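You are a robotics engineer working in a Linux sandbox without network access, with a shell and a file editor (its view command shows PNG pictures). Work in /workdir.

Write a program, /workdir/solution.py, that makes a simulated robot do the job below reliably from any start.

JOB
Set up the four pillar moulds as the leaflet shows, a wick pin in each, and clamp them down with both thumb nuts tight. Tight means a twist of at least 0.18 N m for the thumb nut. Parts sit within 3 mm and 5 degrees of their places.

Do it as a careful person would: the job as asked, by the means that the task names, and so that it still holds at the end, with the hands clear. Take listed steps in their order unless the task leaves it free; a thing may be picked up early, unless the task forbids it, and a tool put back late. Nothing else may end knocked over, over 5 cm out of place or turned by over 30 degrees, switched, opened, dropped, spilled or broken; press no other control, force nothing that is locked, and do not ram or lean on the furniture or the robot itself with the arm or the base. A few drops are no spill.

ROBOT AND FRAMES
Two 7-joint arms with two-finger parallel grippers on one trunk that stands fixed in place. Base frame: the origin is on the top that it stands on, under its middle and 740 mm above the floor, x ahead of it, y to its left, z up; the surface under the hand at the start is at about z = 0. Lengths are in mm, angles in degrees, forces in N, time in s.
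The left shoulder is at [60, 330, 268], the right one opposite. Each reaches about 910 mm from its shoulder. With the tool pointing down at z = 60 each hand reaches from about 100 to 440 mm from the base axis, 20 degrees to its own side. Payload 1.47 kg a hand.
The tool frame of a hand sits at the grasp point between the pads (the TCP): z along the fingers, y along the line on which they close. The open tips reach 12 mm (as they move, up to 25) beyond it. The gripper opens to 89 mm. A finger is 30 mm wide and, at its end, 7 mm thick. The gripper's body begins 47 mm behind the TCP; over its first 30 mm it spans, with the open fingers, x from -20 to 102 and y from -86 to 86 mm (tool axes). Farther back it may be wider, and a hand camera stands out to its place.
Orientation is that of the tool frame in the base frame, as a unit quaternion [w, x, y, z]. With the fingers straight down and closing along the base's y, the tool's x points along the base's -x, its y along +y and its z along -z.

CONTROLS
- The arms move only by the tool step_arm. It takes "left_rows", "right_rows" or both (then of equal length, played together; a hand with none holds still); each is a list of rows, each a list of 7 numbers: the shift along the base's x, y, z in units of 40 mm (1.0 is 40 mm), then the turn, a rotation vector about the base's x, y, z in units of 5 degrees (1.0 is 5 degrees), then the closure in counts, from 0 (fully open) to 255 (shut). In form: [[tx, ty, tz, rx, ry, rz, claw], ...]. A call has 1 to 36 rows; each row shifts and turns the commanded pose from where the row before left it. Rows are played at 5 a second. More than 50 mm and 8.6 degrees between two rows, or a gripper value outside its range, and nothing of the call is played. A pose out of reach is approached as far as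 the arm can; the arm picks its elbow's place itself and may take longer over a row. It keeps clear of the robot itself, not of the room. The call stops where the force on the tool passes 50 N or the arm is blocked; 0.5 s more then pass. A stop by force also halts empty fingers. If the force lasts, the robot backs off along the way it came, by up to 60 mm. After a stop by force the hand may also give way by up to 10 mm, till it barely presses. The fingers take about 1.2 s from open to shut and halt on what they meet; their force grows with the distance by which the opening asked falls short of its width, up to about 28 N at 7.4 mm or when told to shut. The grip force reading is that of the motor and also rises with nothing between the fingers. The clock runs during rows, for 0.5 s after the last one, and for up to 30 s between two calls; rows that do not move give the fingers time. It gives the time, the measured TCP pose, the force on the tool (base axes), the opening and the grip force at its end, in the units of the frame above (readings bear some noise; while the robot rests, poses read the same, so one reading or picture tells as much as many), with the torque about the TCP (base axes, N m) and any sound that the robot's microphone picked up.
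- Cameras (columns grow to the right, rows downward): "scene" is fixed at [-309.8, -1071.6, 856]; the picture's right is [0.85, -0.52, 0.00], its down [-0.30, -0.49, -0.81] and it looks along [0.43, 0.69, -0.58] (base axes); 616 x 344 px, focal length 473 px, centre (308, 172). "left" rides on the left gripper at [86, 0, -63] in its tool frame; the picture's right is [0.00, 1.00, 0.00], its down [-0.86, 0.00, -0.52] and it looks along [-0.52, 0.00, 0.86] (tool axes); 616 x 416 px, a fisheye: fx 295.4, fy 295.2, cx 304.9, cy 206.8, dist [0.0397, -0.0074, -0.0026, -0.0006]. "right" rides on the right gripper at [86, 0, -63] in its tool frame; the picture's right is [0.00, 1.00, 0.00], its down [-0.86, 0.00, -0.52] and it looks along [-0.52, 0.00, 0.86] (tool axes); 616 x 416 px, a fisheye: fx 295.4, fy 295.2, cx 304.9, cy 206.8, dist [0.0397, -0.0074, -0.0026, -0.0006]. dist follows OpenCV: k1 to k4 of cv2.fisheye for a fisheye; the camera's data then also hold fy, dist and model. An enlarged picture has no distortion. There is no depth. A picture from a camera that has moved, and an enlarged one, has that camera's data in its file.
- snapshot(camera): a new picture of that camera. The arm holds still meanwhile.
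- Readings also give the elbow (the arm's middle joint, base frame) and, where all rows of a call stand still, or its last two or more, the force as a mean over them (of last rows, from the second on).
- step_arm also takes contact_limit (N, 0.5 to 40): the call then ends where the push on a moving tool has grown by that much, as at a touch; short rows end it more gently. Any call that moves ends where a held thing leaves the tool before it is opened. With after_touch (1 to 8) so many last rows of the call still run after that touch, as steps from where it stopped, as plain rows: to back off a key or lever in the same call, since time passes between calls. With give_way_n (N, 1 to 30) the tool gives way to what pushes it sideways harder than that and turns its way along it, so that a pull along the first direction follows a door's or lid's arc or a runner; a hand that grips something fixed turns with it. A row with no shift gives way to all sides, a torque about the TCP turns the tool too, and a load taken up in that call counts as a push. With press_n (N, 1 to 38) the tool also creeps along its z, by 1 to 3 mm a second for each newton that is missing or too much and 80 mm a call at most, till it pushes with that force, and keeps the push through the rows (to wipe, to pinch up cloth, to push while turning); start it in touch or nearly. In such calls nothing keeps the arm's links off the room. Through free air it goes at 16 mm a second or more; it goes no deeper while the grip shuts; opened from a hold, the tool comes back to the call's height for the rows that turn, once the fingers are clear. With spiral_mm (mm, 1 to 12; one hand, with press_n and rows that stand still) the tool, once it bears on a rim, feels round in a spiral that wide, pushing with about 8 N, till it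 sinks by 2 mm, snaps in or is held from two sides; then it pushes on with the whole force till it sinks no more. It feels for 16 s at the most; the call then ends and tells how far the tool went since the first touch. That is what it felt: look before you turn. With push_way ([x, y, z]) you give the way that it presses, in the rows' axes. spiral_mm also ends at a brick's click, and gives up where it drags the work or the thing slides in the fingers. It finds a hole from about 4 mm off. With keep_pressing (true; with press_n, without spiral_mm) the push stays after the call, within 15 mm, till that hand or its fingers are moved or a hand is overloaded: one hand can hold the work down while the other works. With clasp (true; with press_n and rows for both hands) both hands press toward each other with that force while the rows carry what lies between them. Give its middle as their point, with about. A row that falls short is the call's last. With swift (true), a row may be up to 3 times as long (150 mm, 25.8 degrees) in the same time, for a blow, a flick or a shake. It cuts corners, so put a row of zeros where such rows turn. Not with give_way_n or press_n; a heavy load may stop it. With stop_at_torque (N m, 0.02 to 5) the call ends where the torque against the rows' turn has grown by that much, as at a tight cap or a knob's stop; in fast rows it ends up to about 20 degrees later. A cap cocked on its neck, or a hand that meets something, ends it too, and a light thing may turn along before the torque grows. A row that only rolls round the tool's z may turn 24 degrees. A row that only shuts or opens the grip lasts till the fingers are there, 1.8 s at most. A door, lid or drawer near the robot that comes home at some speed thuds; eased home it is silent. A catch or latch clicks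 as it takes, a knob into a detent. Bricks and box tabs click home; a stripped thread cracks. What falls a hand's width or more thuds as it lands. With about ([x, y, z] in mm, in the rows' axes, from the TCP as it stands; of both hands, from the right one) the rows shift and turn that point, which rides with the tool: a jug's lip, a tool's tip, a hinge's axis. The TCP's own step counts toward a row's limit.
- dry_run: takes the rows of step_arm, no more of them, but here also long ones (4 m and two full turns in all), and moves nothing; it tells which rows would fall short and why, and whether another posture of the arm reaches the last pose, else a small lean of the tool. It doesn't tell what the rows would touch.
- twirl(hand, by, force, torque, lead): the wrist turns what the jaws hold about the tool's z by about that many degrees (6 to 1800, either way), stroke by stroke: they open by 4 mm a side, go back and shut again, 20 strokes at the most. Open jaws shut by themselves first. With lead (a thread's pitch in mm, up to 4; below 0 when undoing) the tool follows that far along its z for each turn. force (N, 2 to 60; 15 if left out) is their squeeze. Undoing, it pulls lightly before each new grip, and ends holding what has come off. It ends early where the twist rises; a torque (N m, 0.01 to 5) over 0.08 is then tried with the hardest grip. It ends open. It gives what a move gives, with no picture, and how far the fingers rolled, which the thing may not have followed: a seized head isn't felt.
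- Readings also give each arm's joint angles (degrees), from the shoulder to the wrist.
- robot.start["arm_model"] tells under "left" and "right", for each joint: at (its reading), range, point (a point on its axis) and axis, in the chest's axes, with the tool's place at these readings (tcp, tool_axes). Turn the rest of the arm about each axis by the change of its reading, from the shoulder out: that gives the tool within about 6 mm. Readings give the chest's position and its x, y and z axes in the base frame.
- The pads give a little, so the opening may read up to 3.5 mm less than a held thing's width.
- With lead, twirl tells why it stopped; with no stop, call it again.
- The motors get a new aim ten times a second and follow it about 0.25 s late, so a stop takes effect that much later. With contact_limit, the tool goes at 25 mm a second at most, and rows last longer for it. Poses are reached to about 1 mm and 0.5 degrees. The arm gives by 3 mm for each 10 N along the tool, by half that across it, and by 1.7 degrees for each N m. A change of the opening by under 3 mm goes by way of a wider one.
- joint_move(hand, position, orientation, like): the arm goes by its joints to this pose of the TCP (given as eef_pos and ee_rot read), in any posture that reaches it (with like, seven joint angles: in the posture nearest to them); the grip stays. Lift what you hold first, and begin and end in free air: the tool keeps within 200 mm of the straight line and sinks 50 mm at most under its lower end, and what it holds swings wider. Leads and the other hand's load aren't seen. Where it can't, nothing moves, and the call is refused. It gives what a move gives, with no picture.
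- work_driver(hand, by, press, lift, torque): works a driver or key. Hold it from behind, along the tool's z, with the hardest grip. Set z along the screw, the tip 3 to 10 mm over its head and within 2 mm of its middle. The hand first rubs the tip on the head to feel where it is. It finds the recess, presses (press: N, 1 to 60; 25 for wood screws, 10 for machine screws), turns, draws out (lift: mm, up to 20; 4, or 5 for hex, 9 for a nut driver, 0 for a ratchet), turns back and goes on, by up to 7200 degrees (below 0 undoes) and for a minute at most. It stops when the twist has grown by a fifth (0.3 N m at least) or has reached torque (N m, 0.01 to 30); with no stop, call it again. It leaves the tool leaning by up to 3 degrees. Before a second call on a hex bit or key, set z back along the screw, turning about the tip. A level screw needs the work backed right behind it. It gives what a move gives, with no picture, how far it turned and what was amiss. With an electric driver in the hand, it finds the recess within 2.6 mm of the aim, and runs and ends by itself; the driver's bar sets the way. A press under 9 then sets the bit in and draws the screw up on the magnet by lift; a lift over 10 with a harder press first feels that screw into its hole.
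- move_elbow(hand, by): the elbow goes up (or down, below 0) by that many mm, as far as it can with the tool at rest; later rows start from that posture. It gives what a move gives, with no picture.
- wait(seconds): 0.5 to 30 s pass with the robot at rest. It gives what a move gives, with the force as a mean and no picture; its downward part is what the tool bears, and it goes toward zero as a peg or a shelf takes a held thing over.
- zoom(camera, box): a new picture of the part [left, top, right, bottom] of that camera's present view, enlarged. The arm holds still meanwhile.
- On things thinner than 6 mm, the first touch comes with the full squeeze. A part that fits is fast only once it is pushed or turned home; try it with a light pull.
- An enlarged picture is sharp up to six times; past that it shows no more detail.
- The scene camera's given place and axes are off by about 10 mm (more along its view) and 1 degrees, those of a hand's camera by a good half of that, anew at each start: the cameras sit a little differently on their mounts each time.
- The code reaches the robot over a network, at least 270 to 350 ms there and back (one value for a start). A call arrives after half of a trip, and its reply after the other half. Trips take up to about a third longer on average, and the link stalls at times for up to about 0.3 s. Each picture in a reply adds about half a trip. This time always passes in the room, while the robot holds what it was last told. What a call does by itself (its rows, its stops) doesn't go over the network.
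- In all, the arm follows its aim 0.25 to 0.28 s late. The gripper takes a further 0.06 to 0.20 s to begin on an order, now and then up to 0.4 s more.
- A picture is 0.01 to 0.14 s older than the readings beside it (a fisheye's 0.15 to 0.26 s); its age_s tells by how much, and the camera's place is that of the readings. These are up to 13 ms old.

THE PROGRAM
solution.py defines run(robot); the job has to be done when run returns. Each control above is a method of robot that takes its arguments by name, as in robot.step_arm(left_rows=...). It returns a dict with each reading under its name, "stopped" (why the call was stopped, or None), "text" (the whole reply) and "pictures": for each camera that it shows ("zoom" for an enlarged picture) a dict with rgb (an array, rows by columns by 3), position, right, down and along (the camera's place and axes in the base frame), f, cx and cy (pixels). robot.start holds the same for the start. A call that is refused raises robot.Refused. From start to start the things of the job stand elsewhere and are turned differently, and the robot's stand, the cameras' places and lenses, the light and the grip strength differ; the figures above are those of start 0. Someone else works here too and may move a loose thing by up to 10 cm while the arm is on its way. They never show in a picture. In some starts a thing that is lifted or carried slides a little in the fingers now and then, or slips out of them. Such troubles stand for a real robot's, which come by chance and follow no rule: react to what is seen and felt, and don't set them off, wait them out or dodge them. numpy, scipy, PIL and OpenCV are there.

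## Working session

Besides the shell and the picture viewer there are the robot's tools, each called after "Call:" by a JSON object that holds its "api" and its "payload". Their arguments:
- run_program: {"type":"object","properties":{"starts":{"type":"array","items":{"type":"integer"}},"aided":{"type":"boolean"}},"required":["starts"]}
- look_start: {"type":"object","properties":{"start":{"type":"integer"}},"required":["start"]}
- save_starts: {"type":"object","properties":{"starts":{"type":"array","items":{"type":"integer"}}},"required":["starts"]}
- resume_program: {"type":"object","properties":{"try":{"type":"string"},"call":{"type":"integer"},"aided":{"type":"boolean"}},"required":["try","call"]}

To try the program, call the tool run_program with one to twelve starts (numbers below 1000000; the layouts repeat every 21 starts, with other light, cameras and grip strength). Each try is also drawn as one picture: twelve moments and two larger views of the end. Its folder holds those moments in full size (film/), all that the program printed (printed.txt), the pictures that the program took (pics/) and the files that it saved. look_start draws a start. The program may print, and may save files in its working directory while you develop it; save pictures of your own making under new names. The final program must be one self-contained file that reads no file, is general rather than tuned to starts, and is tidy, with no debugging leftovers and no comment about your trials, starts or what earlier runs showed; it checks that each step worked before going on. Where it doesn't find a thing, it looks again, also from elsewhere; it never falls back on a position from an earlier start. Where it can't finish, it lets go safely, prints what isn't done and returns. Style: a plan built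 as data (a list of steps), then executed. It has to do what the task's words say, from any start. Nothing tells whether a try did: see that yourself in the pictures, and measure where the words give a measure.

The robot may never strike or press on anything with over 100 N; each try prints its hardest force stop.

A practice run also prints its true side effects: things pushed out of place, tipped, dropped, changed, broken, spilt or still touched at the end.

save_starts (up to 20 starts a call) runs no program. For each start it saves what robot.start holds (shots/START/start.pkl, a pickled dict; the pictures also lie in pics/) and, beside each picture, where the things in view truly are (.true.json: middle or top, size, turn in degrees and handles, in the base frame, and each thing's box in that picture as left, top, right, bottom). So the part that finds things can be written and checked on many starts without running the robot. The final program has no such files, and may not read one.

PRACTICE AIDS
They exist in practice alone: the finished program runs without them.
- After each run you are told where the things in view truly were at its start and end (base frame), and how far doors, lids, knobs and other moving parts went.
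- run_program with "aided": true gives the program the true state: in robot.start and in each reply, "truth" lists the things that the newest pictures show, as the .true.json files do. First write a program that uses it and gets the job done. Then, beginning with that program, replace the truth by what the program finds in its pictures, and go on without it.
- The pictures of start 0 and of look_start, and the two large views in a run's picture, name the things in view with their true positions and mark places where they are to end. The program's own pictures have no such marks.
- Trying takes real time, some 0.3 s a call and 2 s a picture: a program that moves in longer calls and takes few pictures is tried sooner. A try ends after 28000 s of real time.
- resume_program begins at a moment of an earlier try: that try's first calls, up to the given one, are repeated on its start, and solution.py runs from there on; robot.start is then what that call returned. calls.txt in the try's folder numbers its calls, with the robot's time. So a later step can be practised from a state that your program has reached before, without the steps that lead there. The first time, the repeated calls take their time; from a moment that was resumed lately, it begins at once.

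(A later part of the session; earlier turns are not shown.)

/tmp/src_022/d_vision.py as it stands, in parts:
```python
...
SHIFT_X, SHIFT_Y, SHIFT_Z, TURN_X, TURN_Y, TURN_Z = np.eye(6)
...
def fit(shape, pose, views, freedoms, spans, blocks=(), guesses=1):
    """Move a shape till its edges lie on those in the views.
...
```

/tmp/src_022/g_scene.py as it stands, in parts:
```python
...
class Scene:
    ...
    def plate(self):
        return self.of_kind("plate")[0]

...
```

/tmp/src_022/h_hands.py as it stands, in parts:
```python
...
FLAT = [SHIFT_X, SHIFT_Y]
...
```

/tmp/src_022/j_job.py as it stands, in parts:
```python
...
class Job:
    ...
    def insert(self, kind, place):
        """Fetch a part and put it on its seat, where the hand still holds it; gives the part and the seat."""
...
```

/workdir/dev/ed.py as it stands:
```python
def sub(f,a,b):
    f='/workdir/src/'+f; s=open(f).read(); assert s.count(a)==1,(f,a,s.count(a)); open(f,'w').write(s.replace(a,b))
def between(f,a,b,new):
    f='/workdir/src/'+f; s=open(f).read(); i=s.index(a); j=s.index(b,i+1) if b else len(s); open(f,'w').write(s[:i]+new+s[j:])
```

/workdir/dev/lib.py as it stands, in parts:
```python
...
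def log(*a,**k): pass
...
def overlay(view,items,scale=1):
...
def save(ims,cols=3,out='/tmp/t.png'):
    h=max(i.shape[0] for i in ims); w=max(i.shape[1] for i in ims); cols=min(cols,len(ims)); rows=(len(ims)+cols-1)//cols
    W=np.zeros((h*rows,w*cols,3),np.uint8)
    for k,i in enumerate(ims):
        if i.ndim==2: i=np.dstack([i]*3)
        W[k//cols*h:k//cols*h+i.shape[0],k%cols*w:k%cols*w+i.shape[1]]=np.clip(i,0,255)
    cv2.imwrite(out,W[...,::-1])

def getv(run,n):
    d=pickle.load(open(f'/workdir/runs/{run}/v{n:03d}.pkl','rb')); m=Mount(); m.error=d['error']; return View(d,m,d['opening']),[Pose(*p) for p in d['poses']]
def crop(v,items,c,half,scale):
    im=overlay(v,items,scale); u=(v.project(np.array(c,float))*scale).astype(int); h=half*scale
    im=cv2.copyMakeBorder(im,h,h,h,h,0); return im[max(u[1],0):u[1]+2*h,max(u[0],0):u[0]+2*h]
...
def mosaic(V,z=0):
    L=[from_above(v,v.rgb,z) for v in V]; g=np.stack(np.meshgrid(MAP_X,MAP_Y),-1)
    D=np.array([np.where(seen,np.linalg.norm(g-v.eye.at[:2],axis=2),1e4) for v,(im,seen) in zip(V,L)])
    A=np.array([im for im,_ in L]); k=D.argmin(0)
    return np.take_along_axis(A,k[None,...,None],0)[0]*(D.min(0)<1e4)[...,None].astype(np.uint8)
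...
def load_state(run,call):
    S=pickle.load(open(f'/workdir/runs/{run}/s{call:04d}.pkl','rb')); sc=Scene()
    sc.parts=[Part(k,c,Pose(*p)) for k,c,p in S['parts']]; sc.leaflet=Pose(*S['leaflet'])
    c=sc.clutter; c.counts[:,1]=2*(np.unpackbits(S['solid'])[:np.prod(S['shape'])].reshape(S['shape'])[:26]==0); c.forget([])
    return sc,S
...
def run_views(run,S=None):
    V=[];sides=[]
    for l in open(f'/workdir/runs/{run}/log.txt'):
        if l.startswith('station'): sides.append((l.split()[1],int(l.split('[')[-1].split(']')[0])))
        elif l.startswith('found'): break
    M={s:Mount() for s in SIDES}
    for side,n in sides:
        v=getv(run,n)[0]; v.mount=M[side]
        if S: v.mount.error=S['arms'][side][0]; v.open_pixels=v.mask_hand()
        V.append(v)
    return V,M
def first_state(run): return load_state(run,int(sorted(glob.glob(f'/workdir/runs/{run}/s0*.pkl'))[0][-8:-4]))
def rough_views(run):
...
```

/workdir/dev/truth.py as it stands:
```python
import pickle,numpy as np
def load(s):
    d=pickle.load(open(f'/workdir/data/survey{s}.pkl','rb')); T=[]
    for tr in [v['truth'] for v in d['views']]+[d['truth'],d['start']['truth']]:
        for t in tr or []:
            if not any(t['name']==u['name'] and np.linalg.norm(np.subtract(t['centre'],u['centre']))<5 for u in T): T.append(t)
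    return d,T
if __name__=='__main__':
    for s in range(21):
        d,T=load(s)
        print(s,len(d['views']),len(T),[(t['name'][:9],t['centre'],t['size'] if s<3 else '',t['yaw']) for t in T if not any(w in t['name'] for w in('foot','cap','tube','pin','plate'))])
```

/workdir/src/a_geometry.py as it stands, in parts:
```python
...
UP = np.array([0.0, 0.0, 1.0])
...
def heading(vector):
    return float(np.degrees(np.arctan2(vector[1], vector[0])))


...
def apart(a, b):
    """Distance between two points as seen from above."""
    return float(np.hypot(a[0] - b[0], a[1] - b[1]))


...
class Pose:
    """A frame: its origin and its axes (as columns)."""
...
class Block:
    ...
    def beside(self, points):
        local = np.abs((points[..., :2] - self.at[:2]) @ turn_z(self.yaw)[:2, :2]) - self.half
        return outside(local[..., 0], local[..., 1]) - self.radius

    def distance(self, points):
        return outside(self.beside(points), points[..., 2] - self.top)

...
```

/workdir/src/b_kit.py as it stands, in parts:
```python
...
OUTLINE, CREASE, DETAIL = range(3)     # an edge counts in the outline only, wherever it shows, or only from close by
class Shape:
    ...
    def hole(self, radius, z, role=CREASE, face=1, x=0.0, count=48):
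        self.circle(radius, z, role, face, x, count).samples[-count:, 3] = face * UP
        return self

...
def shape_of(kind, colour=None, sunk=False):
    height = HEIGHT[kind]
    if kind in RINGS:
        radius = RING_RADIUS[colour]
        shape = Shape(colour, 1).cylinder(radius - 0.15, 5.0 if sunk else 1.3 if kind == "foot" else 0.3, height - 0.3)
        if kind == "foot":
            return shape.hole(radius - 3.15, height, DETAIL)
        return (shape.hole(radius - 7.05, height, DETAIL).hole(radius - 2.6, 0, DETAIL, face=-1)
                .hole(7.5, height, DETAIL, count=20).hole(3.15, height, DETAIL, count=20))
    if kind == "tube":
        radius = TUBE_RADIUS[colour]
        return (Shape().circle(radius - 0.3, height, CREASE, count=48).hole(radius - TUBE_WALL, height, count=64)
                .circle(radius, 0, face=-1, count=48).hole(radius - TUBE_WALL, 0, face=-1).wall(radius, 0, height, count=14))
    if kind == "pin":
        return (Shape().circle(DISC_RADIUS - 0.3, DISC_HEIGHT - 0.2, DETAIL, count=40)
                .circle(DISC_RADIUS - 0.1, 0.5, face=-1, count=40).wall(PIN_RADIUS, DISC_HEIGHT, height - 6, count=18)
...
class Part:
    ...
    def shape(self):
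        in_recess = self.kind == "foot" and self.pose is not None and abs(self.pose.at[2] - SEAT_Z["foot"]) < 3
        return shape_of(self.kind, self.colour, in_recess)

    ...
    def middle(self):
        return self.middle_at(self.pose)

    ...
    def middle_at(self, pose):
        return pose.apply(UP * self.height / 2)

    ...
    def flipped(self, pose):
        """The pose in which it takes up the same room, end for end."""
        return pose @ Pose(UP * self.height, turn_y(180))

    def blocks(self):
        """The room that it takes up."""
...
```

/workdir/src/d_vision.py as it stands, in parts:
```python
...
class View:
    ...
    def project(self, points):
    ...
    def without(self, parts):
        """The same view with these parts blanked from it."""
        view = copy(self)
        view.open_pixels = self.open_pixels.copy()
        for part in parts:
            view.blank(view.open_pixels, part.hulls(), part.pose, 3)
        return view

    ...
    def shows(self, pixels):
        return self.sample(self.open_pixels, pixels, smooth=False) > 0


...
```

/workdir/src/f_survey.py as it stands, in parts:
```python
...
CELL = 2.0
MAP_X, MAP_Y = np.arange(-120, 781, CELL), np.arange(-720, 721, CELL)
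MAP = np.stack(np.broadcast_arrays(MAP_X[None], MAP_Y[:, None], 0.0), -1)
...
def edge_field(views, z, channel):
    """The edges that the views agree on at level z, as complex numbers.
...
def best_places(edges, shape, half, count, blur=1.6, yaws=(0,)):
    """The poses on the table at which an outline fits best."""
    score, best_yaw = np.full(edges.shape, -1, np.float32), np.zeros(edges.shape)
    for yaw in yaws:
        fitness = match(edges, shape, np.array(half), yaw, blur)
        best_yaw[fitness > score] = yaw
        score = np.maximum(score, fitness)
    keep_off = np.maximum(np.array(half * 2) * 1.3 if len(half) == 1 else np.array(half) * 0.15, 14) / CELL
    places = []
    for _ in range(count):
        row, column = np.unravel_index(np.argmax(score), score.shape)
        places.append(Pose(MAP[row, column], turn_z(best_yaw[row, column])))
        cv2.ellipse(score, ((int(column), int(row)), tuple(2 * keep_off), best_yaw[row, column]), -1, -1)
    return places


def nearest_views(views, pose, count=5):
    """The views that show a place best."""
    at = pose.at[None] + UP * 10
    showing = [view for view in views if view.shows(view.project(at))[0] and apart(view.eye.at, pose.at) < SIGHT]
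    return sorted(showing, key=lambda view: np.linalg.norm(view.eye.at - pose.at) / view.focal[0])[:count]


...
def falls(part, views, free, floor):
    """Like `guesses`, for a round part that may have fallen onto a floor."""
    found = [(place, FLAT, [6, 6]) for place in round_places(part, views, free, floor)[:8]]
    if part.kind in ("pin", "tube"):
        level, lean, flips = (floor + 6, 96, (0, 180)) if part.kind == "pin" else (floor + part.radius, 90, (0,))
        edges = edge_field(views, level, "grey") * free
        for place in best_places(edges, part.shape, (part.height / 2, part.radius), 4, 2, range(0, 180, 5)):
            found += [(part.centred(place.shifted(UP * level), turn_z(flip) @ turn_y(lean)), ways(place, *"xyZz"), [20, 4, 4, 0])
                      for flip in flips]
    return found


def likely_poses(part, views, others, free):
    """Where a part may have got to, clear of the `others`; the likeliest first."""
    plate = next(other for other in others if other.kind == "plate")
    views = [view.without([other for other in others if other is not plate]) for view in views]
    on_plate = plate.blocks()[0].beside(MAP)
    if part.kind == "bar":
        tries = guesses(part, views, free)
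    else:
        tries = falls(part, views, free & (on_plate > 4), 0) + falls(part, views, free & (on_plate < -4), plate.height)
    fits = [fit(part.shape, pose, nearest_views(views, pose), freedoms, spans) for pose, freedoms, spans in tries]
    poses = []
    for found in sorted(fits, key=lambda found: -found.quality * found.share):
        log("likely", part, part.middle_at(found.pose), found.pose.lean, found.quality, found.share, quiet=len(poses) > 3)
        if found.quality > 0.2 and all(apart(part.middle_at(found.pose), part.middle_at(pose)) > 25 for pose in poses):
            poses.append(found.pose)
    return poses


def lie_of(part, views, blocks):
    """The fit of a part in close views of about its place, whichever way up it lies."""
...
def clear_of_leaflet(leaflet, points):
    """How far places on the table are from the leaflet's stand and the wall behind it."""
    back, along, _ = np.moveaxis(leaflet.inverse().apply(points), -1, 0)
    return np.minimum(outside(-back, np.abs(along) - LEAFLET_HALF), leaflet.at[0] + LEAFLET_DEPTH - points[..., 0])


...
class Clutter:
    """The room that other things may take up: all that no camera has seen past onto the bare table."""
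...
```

```bash
cd /workdir; cat > dev/fall.py <<'EOF'
exec(open('/workdir/dev/lib.py').read())
import re
ims=[]
for s in sys.argv[2:]:
    run='021_start'+s; f=sorted(glob.glob(f'/workdir/runs/{run}/s0*.pkl'))
    sc0,S0=load_state(run,int(f[0][-8:-4])); sc,S=load_state(run,int(f[-1][-8:-4]))
    L=open(f'/workdir/runs/{run}/log.txt').read().split('\n'); last=max(i for i,l in enumerate(L) if l.startswith('STEP'))
    num=lambda l:int(l.split('[')[-1].split(']')[0])
    wide=[getv(run,num(l))[0] for l in L[last:] if l.startswith('station')]
    drops=[]
    for i,l in enumerate(L):
        if l.startswith('dropped'):
            spot=np.array([float(x) for x in re.findall(r'\[(.*?)\]',l)[0].split()])
            part=min(sc.parts,key=lambda p:apart(p.pose.at,spot)+1000*(not l.startswith('dropped '+str(p))))
            close=[]
            for m in L[i+1:]:
                if m.startswith('fallen'): close.append(getv(run,num(m))[0])
                elif m.startswith(('dropped','STEP','==')): break
            drops.append((part,spot,close,'True' in l))
    others=[p for p in sc.parts if p not in [d[0] for d in drops]]
    free=(clear_of_leaflet(sc.leaflet,MAP)>0)&(sc.clutter.distance(MAP.reshape(-1,3)).reshape(MAP.shape[:2])>2)
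    for part,spot,close,flip in drops:
        t=time.time(); poses=likely_poses(part,wide,others,free); t1=time.time()-t
        out=[];best=None
        for k,pose in enumerate(poses[:4]):
            part.pose=pose; V=[v for v in close if v.shows(v.project(part.middle[None]))[0]]
            if len(V)>=2:
                t=time.time(); r=lie_of(part,V,[b for p in others for b in p.blocks()]); out.append(f'#{k} {part.middle_at(r.pose).round()} lean {r.pose.lean:.0f} q {r.quality:.2f} sh {r.share:.2f} {time.time()-t:.0f}s')
                if best is None or r.quality>best[0].quality: best=(r,V[0])
            else: out.append(f'#{k} ({part.middle[:2].round()} {pose.lean:.0f})')
        print(s,part,'flip'*flip,spot[:2].round(),f'{t1:.0f}s',*out,sep=' | ',flush=True)
        v=best[1] if best else close[0] if close else wide[0]
        im=cv2.resize(overlay(v,[(part.shape,best[0].pose)] if best else []),(308,308)); cv2.putText(im,f'{s} {part}',(5,20),0,.6,(255,255,0),2); ims.append(im)
save(ims,6,sys.argv[1])
EOF
(python3 dev/fall.py /tmp/t.png 17 18 > /tmp/a.txt 2>&1 & python3 dev/fall.py /tmp/u.png 16 20 > /tmp/b.txt 2>&1; wait); cat /tmp/a.txt /tmp/b.txt | cut -c1-230
```

```text
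17 | green foot | flip | [240. 390.] | 2s | #0 [252. 378.  11.] lean 1 q 0.97 sh 1.00 0s | #1 ([443. 582.] 0) | #2 ([508. 620.] 0)
17 | red cap | flip | [ 210. -210.] | 2s | #0 [ 255. -178.    8.] lean 1 q 0.66 sh 1.00 5s
17 | pin |  | [270. 210.] | 9s | #0 ([384. 206.] 0) | #1 [285. 134.   8.] lean 95 q 0.88 sh 0.66 0s | #2 ([ 353. -374.] 96) | #3 ([379. 296.] 0)
17 | pin |  | [394. 213.] | 10s | #0 [384. 206.  66.] lean 0 q 0.84 sh 1.00 0s | #1 ([285. 134.] 96) | #2 ([ 353. -374.] 96) | #3 ([379. 296.] 0)
17 | blue tube |  | [ 420. -360.] | 12s | #0 [ 357. -384.   16.] lean 89 q 0.76 sh 0.80 5s | #1 ([312. 431.] 90) | #2 ([440. 345.] 90) | #3 ([406. 259.] 90)
17 | red tube |  | [510. 360.] | 13s | #0 [440. 342.  24.] lean 91 q 0.43 sh 0.82 3s | #1 ([367. 247.] 0) | #2 ([311. 422.] 90) | #3 ([387. 264.] 90)
17 | nut |  | [180.  60.] | 2s | #0 ([ 464. -199.] 0) | #1 ([263. 158.] 0) | #2 ([382. 100.] 0) | #3 ([405. 189.] 0)
17 | nut | flip | [ 510. -300.] | 3s | #0 ([ 464. -199.] 0) | #1 ([263. 158.] 0) | #2 ([382. 100.] 0) | #3 ([405. 189.] 0)
18 | red foot | flip | [270. 360.] | 4s | #0 [222. 324.  11.] lean 1 q 0.94 sh 1.00 0s | #1 ([220. -96.] 0)
18 | red cap |  | [210. -90.] | 3s | #0 [220. -97.   8.] lean 1 q 0.94 sh 1.00 0s | #1 ([221. 323.] 0)
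18 | blue cap | flip | [ 300. -270.] | 3s | #0 [ 338. -251.    7.] lean 2 q 0.65 sh 1.00 11s | #1 ([385.  50.] 0) | #2 ([  83. -593.] 0)
18 | pin |  | [ 420. -330.] | 14s | #0 [ 491. -316.    8.] lean 95 q 0.83 sh 1.00 0s | #1 ([353. 136.] 0) | #2 ([293. 335.] 96) | #3 ([309. 305.] 96)
18 | pin |  | [357. 136.] | 13s | #0 ([ 491. -317.] 96) | #1 [352. 136.  65.] lean 0 q 0.92 sh 1.00 0s | #2 ([293. 335.] 96) | #3 ([309. 305.] 96)
18 | green tube |  | [270. 270.] | 11s | #0 [300. 324.  18.] lean 90 q 0.89 sh 0.77 0s | #1 ([405. -38.] 90) | #2 ([369. 142.] 0) | #3 ([375.  90.] 0)
18 | nut |  | [180. 150.] | 2s | #0 ([ 455. -326.] 0) | #1 ([291. 291.] 0) | #2 ([310. 309.] 0) | #3 ([330. 339.] 0)
16 | green foot |  | [180.  60.] | 3s | #0 [179.  59.  11.] lean 0 q 0.99 sh 1.00 0s | #1 ([106. -72.] 0) | #2 ([373. 151.] 0) | #3 ([440. 579.] 0)
16 | red foot | flip | [ 330. -300.] | 3s | #0 ([ 302. -333.] 0) | #1 ([353. 183.] 0)
16 | blue cap |  | [180. 240.] | 2s | #0 [174. 231.   8.] lean 0 q 0.94 sh 1.00 0s | #1 ([387. 225.] 0) | #2 ([366. 180.] 0)
16 | green cap | flip | [180. -60.] | 2s | #0 [105. -73.   7.] lean 2 q 0.91 sh 1.00 0s | #1 ([179.  59.] 0) | #2 ([371. 156.] 0) | #3 ([378. 237.] 0)
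16 | pin |  | [360. 360.] | 9s | #0 [415. 404.   8.] lean 94 q 0.78 sh 0.68 2s | #1 ([553.  71.] 96) | #2 ([547.  96.] 96) | #3 ([369. 204.] 96)
16 | pin |  | [359.  94.] | 12s | #0 ([415. 404.] 96) | #1 ([553.  71.] 96) | #2 ([547.  96.] 96) | #3 [368. 203.  22.] lean 96 q 0.45 sh 0.46 1s
16 | blue tube |  | [ 480. -330.] | 12s | #0 [ 514. -387.   16.] lean 90 q 0.81 sh 0.80 0s | #1 ([349. 224.] 90) | #2 ([605. 393.] 0) | #3 ([371.  20.] 0)
16 | red tube |  | [270. 270.] | 13s | #0 ([346. 218.] 90) | #1 ([365. 181.] 0) | #2 ([-106.    1.] 0) | #3 ([ 515. -385.] 90)
16 | nut |  | [480. 390.] | 2s | #0 ([609. 391.] 0) | #1 ([ 233. -367.] 0) | #2 ([385. 379.] 0) | #3 ([103. -52.] 0)
16 | nut | flip | [ 210. -240.] | 3s | #0 ([609. 391.] 0) | #1 ([ 233. -367.] 0) | #2 ([385. 379.] 0) | #3 ([103. -52.] 0)
20 | yellow foot | flip | [ 330. -330.] | 2s | #0 [ 338. -359.   11.] lean 0 q 0.90 sh 1.00 0s | #1 ([371. 215.] 0) | #2 ([386. -50.] 0) | #3 ([389. -86.] 0)
20 | yellow cap |  | [360. 240.] | 2s | #0 [371. 217.   8.] lean 3 q 0.89 sh 1.00 0s | #1 ([ 338. -358.] 0) | #2 ([389. -86.] 0)
20 | green cap | flip | [ 240. -120.] | 2s | #0 ([101.  64.] 0) | #1 [ 175. -125.    7.] lean 1 q 0.69 sh 1.00 12s | #2 ([ 389. -122.] 0) | #3 ([385. -56.] 0)
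20 | pin |  | [ 450. -390.] | 12s | #0 ([200.  41.] 96) | #1 ([406. -63.] 0) | #2 ([ 388. -228.] 0) | #3 ([361. 223.] 0)
20 | pin |  | [363. -46.] | 11s | #0 ([200.  41.] 96) | #1 [406. -64.  65.] lean 0 q 0.32 sh 1.00 3s | #2 ([ 388. -228.] 0) | #3 ([361. 223.] 0)
20 | green tube |  | [240. 180.] | 9s | #0 ([207.  20.] 90) | #1 ([ 175. -119.] 0) | #2 ([381.  34.] 90) | #3 ([ 399. -172.] 0)
```

```bash
cd /workdir; python3 -c "
import cv2,numpy as np
cv2.imwrite('/tmp/t.png',np.vstack([cv2.imread('/tmp/t.png'),cv2.imread('/tmp/u.png')]))"
```

```text
(no output)
```

View /tmp/t.png

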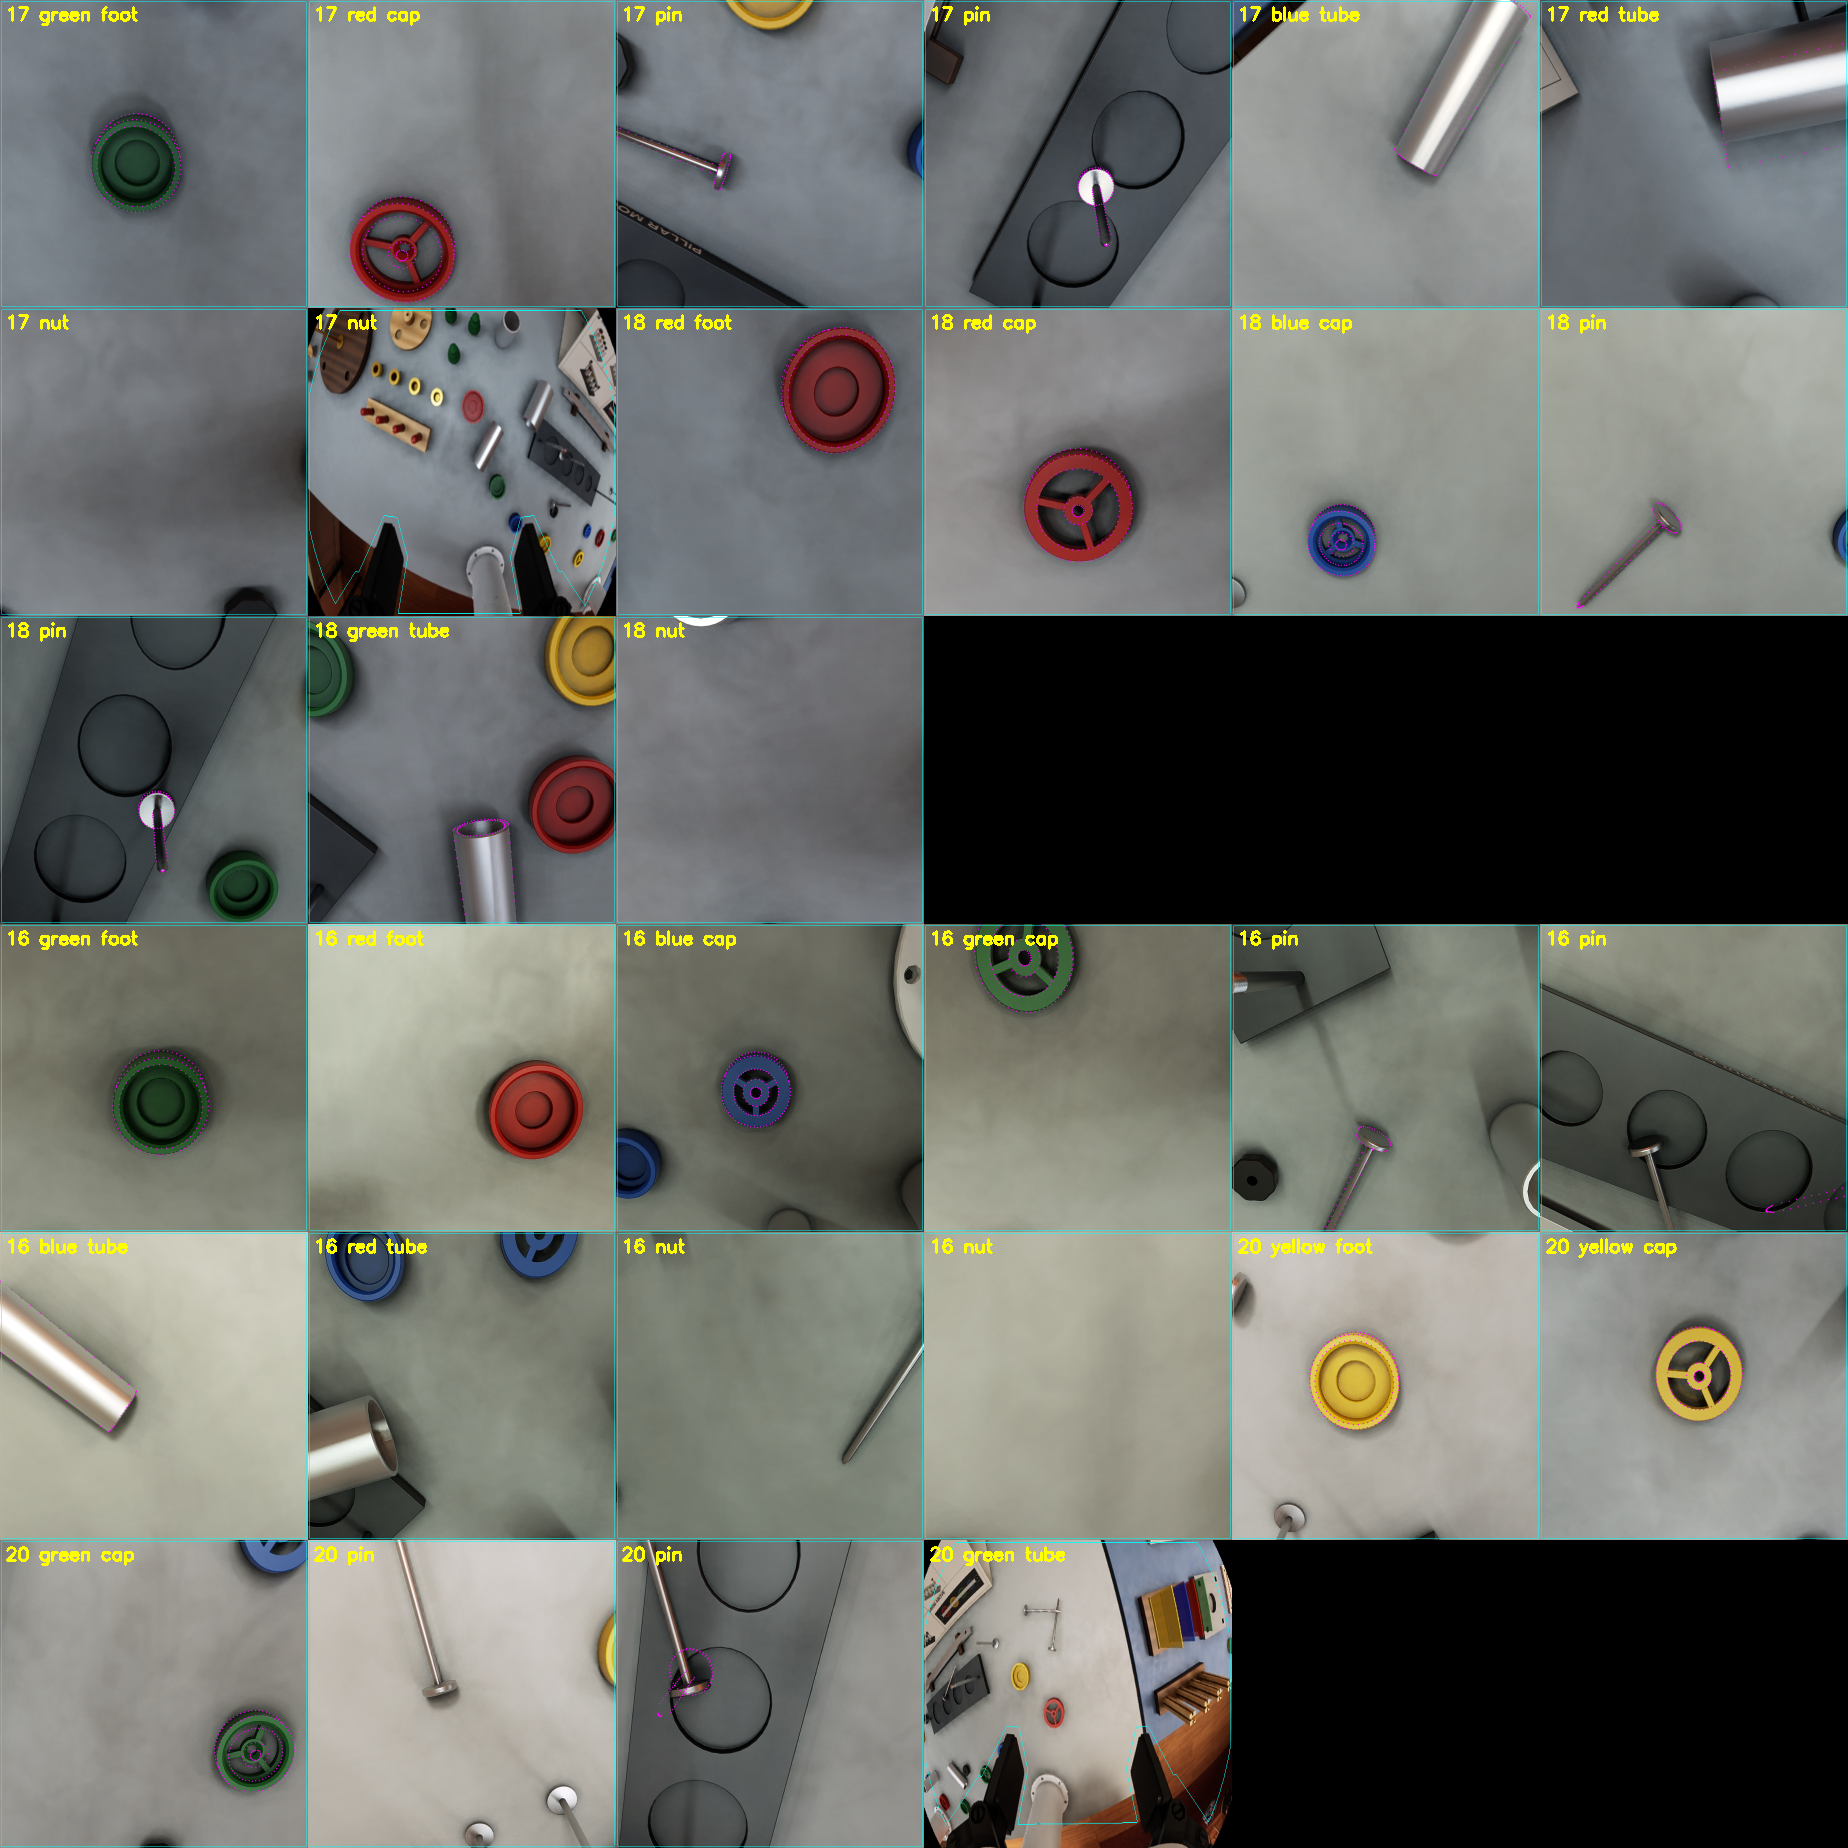

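```bash
cd /workdir; python3 - <<'EOF'
s=open('/workdir/dev/fall.py').read()
i=s.index("for s in sys.argv"); j=s.index("    for part,spot,close,flip in drops:")
open('/workdir/dev/fall0.py','w').write(s[:i]+"def setup(s):\n"+s[s.index("\n",i)+1:j]+"    return sc,wide,drops,others,free\n")
EOF
cat > /tmp/t1.py <<'EOF'
exec(open('/workdir/dev/fall0.py').read())
for s,at in (('17',(255,-178)),('18',(338,-251)),('20',(175,-125))):
    sc,wide,drops,others,free=setup(s)
    part,spot,close,_=[d for d in drops if d[0].kind=='cap' and d[3]][0]
    p=Pose([*at,0]); 
    for pose in (p,part.flipped(p)):
        r=fit(part.shape,pose,close,[*FLAT,SHIFT_Z,TURN_X,TURN_Y],[7,7,7,0,0],guesses=2); print(s,r.pose.at,r.pose.lean,r.quality,[c.scale for c in r.scans])
    if s!='20': ims.append(crop(close[0],[(part.shape,r.pose)],p.at+7*UP,130,2)); 
for s,cs in (('16',[(380,90)]),('20',[(420,-30),(470,-440)])):
    sc,wide,drops,others,free=setup(s); V=[v.without([o for o in others if o.kind!='plate']) for v in wide]
    for c in cs:
        u=((np.array(c)-[MAP_X[0],MAP_Y[0]])/2).astype(int); cut=lambda im:cv2.resize(im[u[1]-65:u[1]+65,u[0]-65:u[0]+65],None,fx=4,fy=4)
        m=cut(mosaic(wide,16)); e=cut(np.abs(edge_field(V,20 if c[1]>-300 else 6,'grey'))*free*500)
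        ims+=[m,e]
save(ims,4)
EOF
python3 /tmp/t1.py
```

```text
17 [ 254.81 -177.69    0.95] 1.5343597694978421 0.6691386920352071 [0.2867186525489998, 0.32191747624362776]
17 [ 255.1  -177.66   14.94] 178.29837689347704 0.7082786967760503 [0.29025811835735627, 0.3233924484992302]
18 [ 337.67 -250.63    0.1 ] 1.902673858468504 0.6537191403456546 [0.3056190037514907, 0.28440154485939906, 0.34892207988238993]
18 [ 338.17 -250.64   14.09] 177.98827648026716 0.7129233034613163 [0.3101005872531394, 0.2849169146950058, 0.35369346839900834]
20 [ 174.8  -124.91    0.25] 0.6100231171673658 0.6855288241846337 [0.317165715519926, 0.35882971751878184, 0.2698784380773913]
20 [ 174.58 -124.89   14.27] 178.50402349501138 0.7519853815875016 [0.32193061916636634, 0.36344281202647194, 0.2705492161677509]
```

View /tmp/t.png

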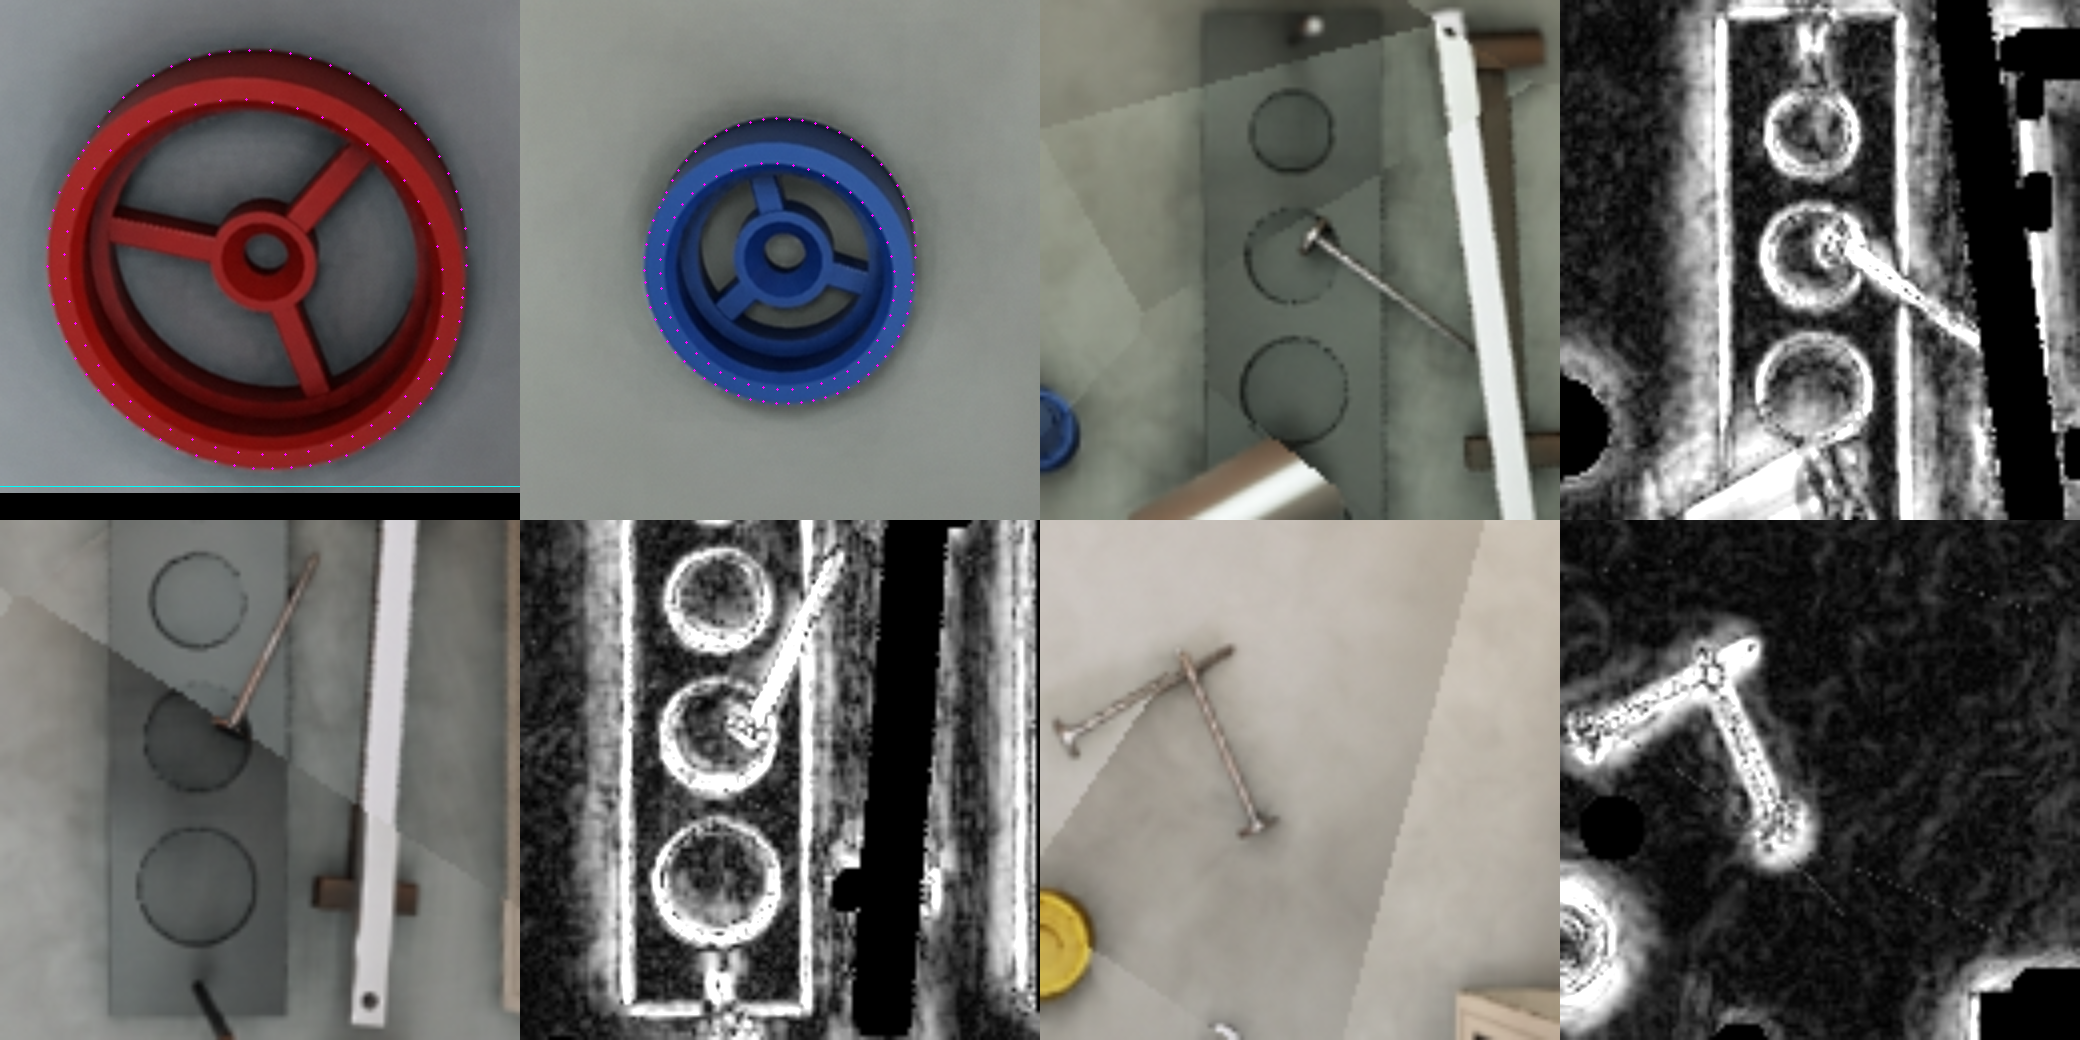

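```bash
cd /workdir; cat > /tmp/e1.py <<'EOF'
import sys; sys.path.insert(0,'dev')
from ed import *
sub('b_kit.py','.hole(radius - 2.6, 0, DETAIL, face=-1)','.hole(radius - 3.2, 0, DETAIL, face=-1)')
sub('f_survey.py','(part.height / 2, part.radius), 4, 2, range(0, 180, 5))','(part.height / 2, part.radius), 10, 2, range(0, 180, 5))')
sub('f_survey.py','''[20, 4, 4, 0])
                      for flip in flips]''','''[16, 4, 4, 4])
                      for flip in flips]''')
sub('f_survey.py','''falls(part, views, free & (on_plate > 4), 0) + falls(part, views, free & (on_plate < -4), plate.height)''',
'''falls(part, views, free & (on_plate > 5), 0) \\
            + falls(part, views, free & (np.abs(on_plate) > 5) & (on_plate < part.height / 2), plate.height)''')
sub('f_survey.py','''    keep_off = np.maximum(np.array(half * 2) * 1.3 if len(half) == 1 else np.array(half) * 0.15, 14) / CELL
''','''    keep_off = np.maximum(np.array(half * 2) * 1.3 if len(half) == 1 else np.array(half) * 0.15, 14) / CELL
''')
EOF
python3 /tmp/e1.py; (python3 dev/fall.py /tmp/t.png 17 18 > /tmp/a.txt 2>&1 & python3 dev/fall.py /tmp/u.png 16 20 > /tmp/b.txt 2>&1; wait); cat /tmp/a.txt /tmp/b.txt | grep -v "foot\|nut" | cut -c1-230
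```

```text
17 | red cap | flip | [ 210. -210.] | 4s | #0 [ 255. -178.    8.] lean 179 q 0.97 sh 1.00 8s
17 | pin |  | [270. 210.] | 19s | #0 ([384. 206.] 0) | #1 [285. 134.   8.] lean 95 q 0.88 sh 0.66 0s | #2 ([ 353. -374.] 96) | #3 ([311. 423.] 96)
17 | pin |  | [394. 213.] | 19s | #0 [384. 206.  66.] lean 0 q 0.84 sh 1.00 0s | #1 ([285. 134.] 96) | #2 ([ 353. -374.] 96) | #3 ([311. 423.] 96)
17 | blue tube |  | [ 420. -360.] | 14s | #0 [ 357. -384.   16.] lean 89 q 0.76 sh 0.80 5s | #1 ([312. 431.] 90) | #2 ([439. 336.] 90) | #3 ([364.  31.] 0)
17 | red tube |  | [510. 360.] | 15s | #0 [437. 329.  24.] lean 90 q 0.83 sh 0.76 0s | #1 ([367. 247.] 0) | #2 ([310. 420.] 90) | #3 ([269. 400.] 90)
18 | red cap |  | [210. -90.] | 3s | #0 [220. -97.   8.] lean 1 q 0.94 sh 1.00 0s | #1 ([221. 323.] 0)
18 | blue cap | flip | [ 300. -270.] | 3s | #0 [ 338. -251.    7.] lean 178 q 0.91 sh 1.00 11s | #1 ([385.  50.] 0) | #2 ([  83. -593.] 0)
18 | pin |  | [ 420. -330.] | 18s | #0 [ 491. -316.    8.] lean 95 q 0.83 sh 1.00 0s | #1 ([353. 136.] 0) | #2 ([548.  -1.] 96) | #3 ([294. 325.] 96)
18 | pin |  | [357. 136.] | 19s | #0 ([ 491. -317.] 96) | #1 [352. 136.  65.] lean 0 q 0.92 sh 1.00 0s | #2 ([548.  -1.] 96) | #3 ([294. 325.] 96)
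18 | green tube |  | [270. 270.] | 9s | #0 [300. 324.  18.] lean 90 q 0.89 sh 0.77 0s | #1 ([371. 208.] 90) | #2 ([369. 142.] 0) | #3 ([417. -33.] 90)
16 | blue cap |  | [180. 240.] | 3s | #0 [174. 231.   8.] lean 0 q 0.94 sh 1.00 0s | #1 ([387. 225.] 0) | #2 ([366. 180.] 0)
16 | green cap | flip | [180. -60.] | 4s | #0 [105. -73.   7.] lean 2 q 0.91 sh 1.00 0s | #1 ([179.  59.] 0) | #2 ([371. 156.] 0) | #3 ([378. 237.] 0)
16 | pin |  | [360. 360.] | 19s | #0 [415. 404.   7.] lean 94 q 0.78 sh 0.68 4s | #1 ([425. 105.] 96) | #2 ([556. -74.] 96) | #3 ([547.  77.] 96)
16 | pin |  | [359.  94.] | 19s | #0 ([415. 404.] 96) | #1 [425. 106.  18.] lean 95 q 0.86 sh 0.61 0s | #2 ([556. -74.] 96) | #3 ([547.  77.] 96)
16 | blue tube |  | [ 480. -330.] | 13s | #0 [ 514. -387.   16.] lean 90 q 0.81 sh 0.80 0s | #1 ([342. 211.] 90) | #2 ([356. 237.] 90) | #3 ([437. 166.] 90)
16 | red tube |  | [270. 270.] | 16s | #0 ([346. 218.] 90) | #1 ([365. 181.] 0) | #2 ([371. 241.] 90) | #3 ([ 517. -384.] 90)
20 | yellow cap |  | [360. 240.] | 2s | #0 [371. 217.   8.] lean 3 q 0.89 sh 1.00 0s | #1 ([ 338. -358.] 0) | #2 ([389. -86.] 0)
20 | green cap | flip | [ 240. -120.] | 2s | #0 ([101.  64.] 0) | #1 [ 175. -125.    7.] lean 179 q 0.96 sh 1.00 11s | #2 ([ 389. -122.] 0) | #3 ([385. -56.] 0)
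20 | pin |  | [ 450. -390.] | 16s | #0 ([426. -98.] 96) | #1 ([545.  40.] 96) | #2 ([546.   1.] 96) | #3 ([548. -25.] 96)
20 | pin |  | [363. -46.] | 16s | #0 [427. -98.  16.] lean 96 q 0.88 sh 0.58 0s | #1 ([545.  40.] 96) | #2 ([546.   1.] 96) | #3 ([548. -25.] 96)
20 | green tube |  | [240. 180.] | 12s | #0 ([206.  21.] 90) | #1 ([-79. -59.] 90) | #2 ([ 175. -119.] 0) | #3 ([231. 226.] 90)
```

```bash
cd /workdir; cat > /tmp/t1.py <<'EOF'
exec(open('/workdir/dev/fall0.py').read())
sc,wide,drops,others,free=setup('20'); V=[v.without([o for o in others if o.kind!='plate']) for v in wide]
part,spot,close,_=[d for d in drops if d[0].kind=='pin'][0]
free=free&(sc.plate.blocks()[0].beside(MAP)>5)
for pose,fr,sp in falls(part,V,free,0)[8:]:
    W=nearest_views(V,pose); r=fit(part.shape,pose,W,fr,sp); print(part.middle_at(pose),round(heading(pose.axes[:,2])),part.middle_at(r.pose),round(r.quality,2),round(r.share,2))
    if apart(pose.at,(470,-440))<120: ims.append(crop(W[0],[(part.shape,r.pose)],part.middle_at(pose),55,4))
if ims: save(ims,4)
EOF
python3 /tmp/t1.py
```

```text
[202.  28.   6.] 40 [198.98  31.81   6.9 ] 0.42 1.0
[202.  28.   6.] -140 [200.5   22.92  12.87] 0.47 1.0
[210.  40.   6.] 35 [200.68  34.73   9.69] 0.42 1.0
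[210.  40.   6.] -145 [198.74  31.26   1.49] 0.39 1.0
[ 436. -186.    6.] 95 [ 436.93 -198.12   12.58] 0.36 1.0
[ 436. -186.    6.] -85 [ 433.17 -177.94    9.22] 0.46 1.0
[188.  24.   6.] 35 [204.55  31.84   7.2 ] 0.4 1.0
[188.  24.   6.] -145 [201.59  38.61  -5.87] 0.47 1.0
[542.  10.   6.] 90 [545.51   3.48  11.04] 0.53 1.0
[542.  10.   6.] -90 [542.56  14.56   7.17] 0.5 1.0
[542.  32.   6.] 90 [545.66  20.96  10.91] 0.5 1.0
[542.  32.   6.] -90 [545.41  40.17  11.21] 0.6 1.0
[ 436. -170.    6.] 95 [ 437.76 -177.91    9.25] 0.42 1.0
[ 436. -170.    6.] -85 [ 433.09 -152.39   10.44] 0.47 1.0
[542.  -6.   6.] 90 [544.32  -9.05   3.81] 0.45 1.0
[542.  -6.   6.] -90 [546.48   1.32   8.95] 0.58 1.0
[192.  38.   6.] 40 [199.61  36.03   5.5 ] 0.41 1.0
[192.  38.   6.] -140 [201.5   43.4   -2.33] 0.38 1.0
[542. -32.   6.] 90 [543.82 -37.76   4.8 ] 0.44 1.0
[542. -32.   6.] -90 [547.84 -25.36   7.11] 0.49 1.0
```

```bash
cd /workdir
cat > /tmp/e1.py <<'EOF'
import sys; sys.path.insert(0,'dev')
from ed import *
sub('f_survey.py','''    keep_off = np.maximum(np.array(half * 2) * 1.3 if len(half) == 1 else np.array(half) * 0.15, 14) / CELL
''','''    keep_off = np.maximum(np.array(half * 2) * 1.3 if len(half) == 1 else (max(half[0] * 0.15, 30), half[1] * 0.15), 14) / CELL
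''')
EOF
python3 /tmp/e1.py; sed -i 's/clear_of_leaflet(sc.leaflet,MAP)>0/clear_of_leaflet(sc.leaflet,MAP)>14/' dev/fall.py dev/fall0.py; python3 /tmp/t1.py
```

```text
[202.  28.   6.] 40 [198.98  31.81   6.9 ] 0.42 1.0
[202.  28.   6.] -140 [200.5   22.92  12.87] 0.47 1.0
[ 436. -186.    6.] 95 [ 436.93 -198.12   12.58] 0.36 1.0
[ 436. -186.    6.] -85 [ 433.17 -177.94    9.22] 0.46 1.0
[436. -52.   6.] 85 [433.38 -59.19   5.4 ] 0.47 1.0
[436. -52.   6.] -95 [436.4  -51.93  13.24] 0.42 1.0
[194.  40.   6.] 40 [198.95  33.07  14.35] 0.47 1.0
[194.  40.   6.] -140 [201.55  43.34  -2.32] 0.39 1.0
[ 434. -134.    6.] 95 [ 434.02 -152.89   11.18] 0.41 1.0
[ 434. -134.    6.] -85 [ 432.26 -130.87   11.13] 0.47 1.0
[ 108. -368.    6.] 60 [ 111.72 -352.67    0.68] 0.24 1.0
[ 108. -368.    6.] -120 [ 105.65 -373.42   12.38] 0.3 1.0
[208.  14.   6.] 30 [206.74  24.99  12.23] 0.4 1.0
[208.  14.   6.] -150 [201.08  21.37  11.31] 0.33 1.0
[ 394. -480.    6.] 145 [ 373.57 -472.9    -0.53] 0.44 1.0
[ 394. -480.    6.] -35 [ 393.7  -484.57    6.35] 0.88 1.0
[438. -94.   6.] 95 [ 436.39 -100.19    8.08] 0.43 1.0
[438. -94.   6.] -85 [434.55 -79.65   9.26] 0.42 1.0
[ 62. -20.   6.] 85 [54.99  0.7  11.82] 0.27 1.0
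[ 62. -20.   6.] -95 [61.99 -0.69  2.98] 0.31 1.0
```

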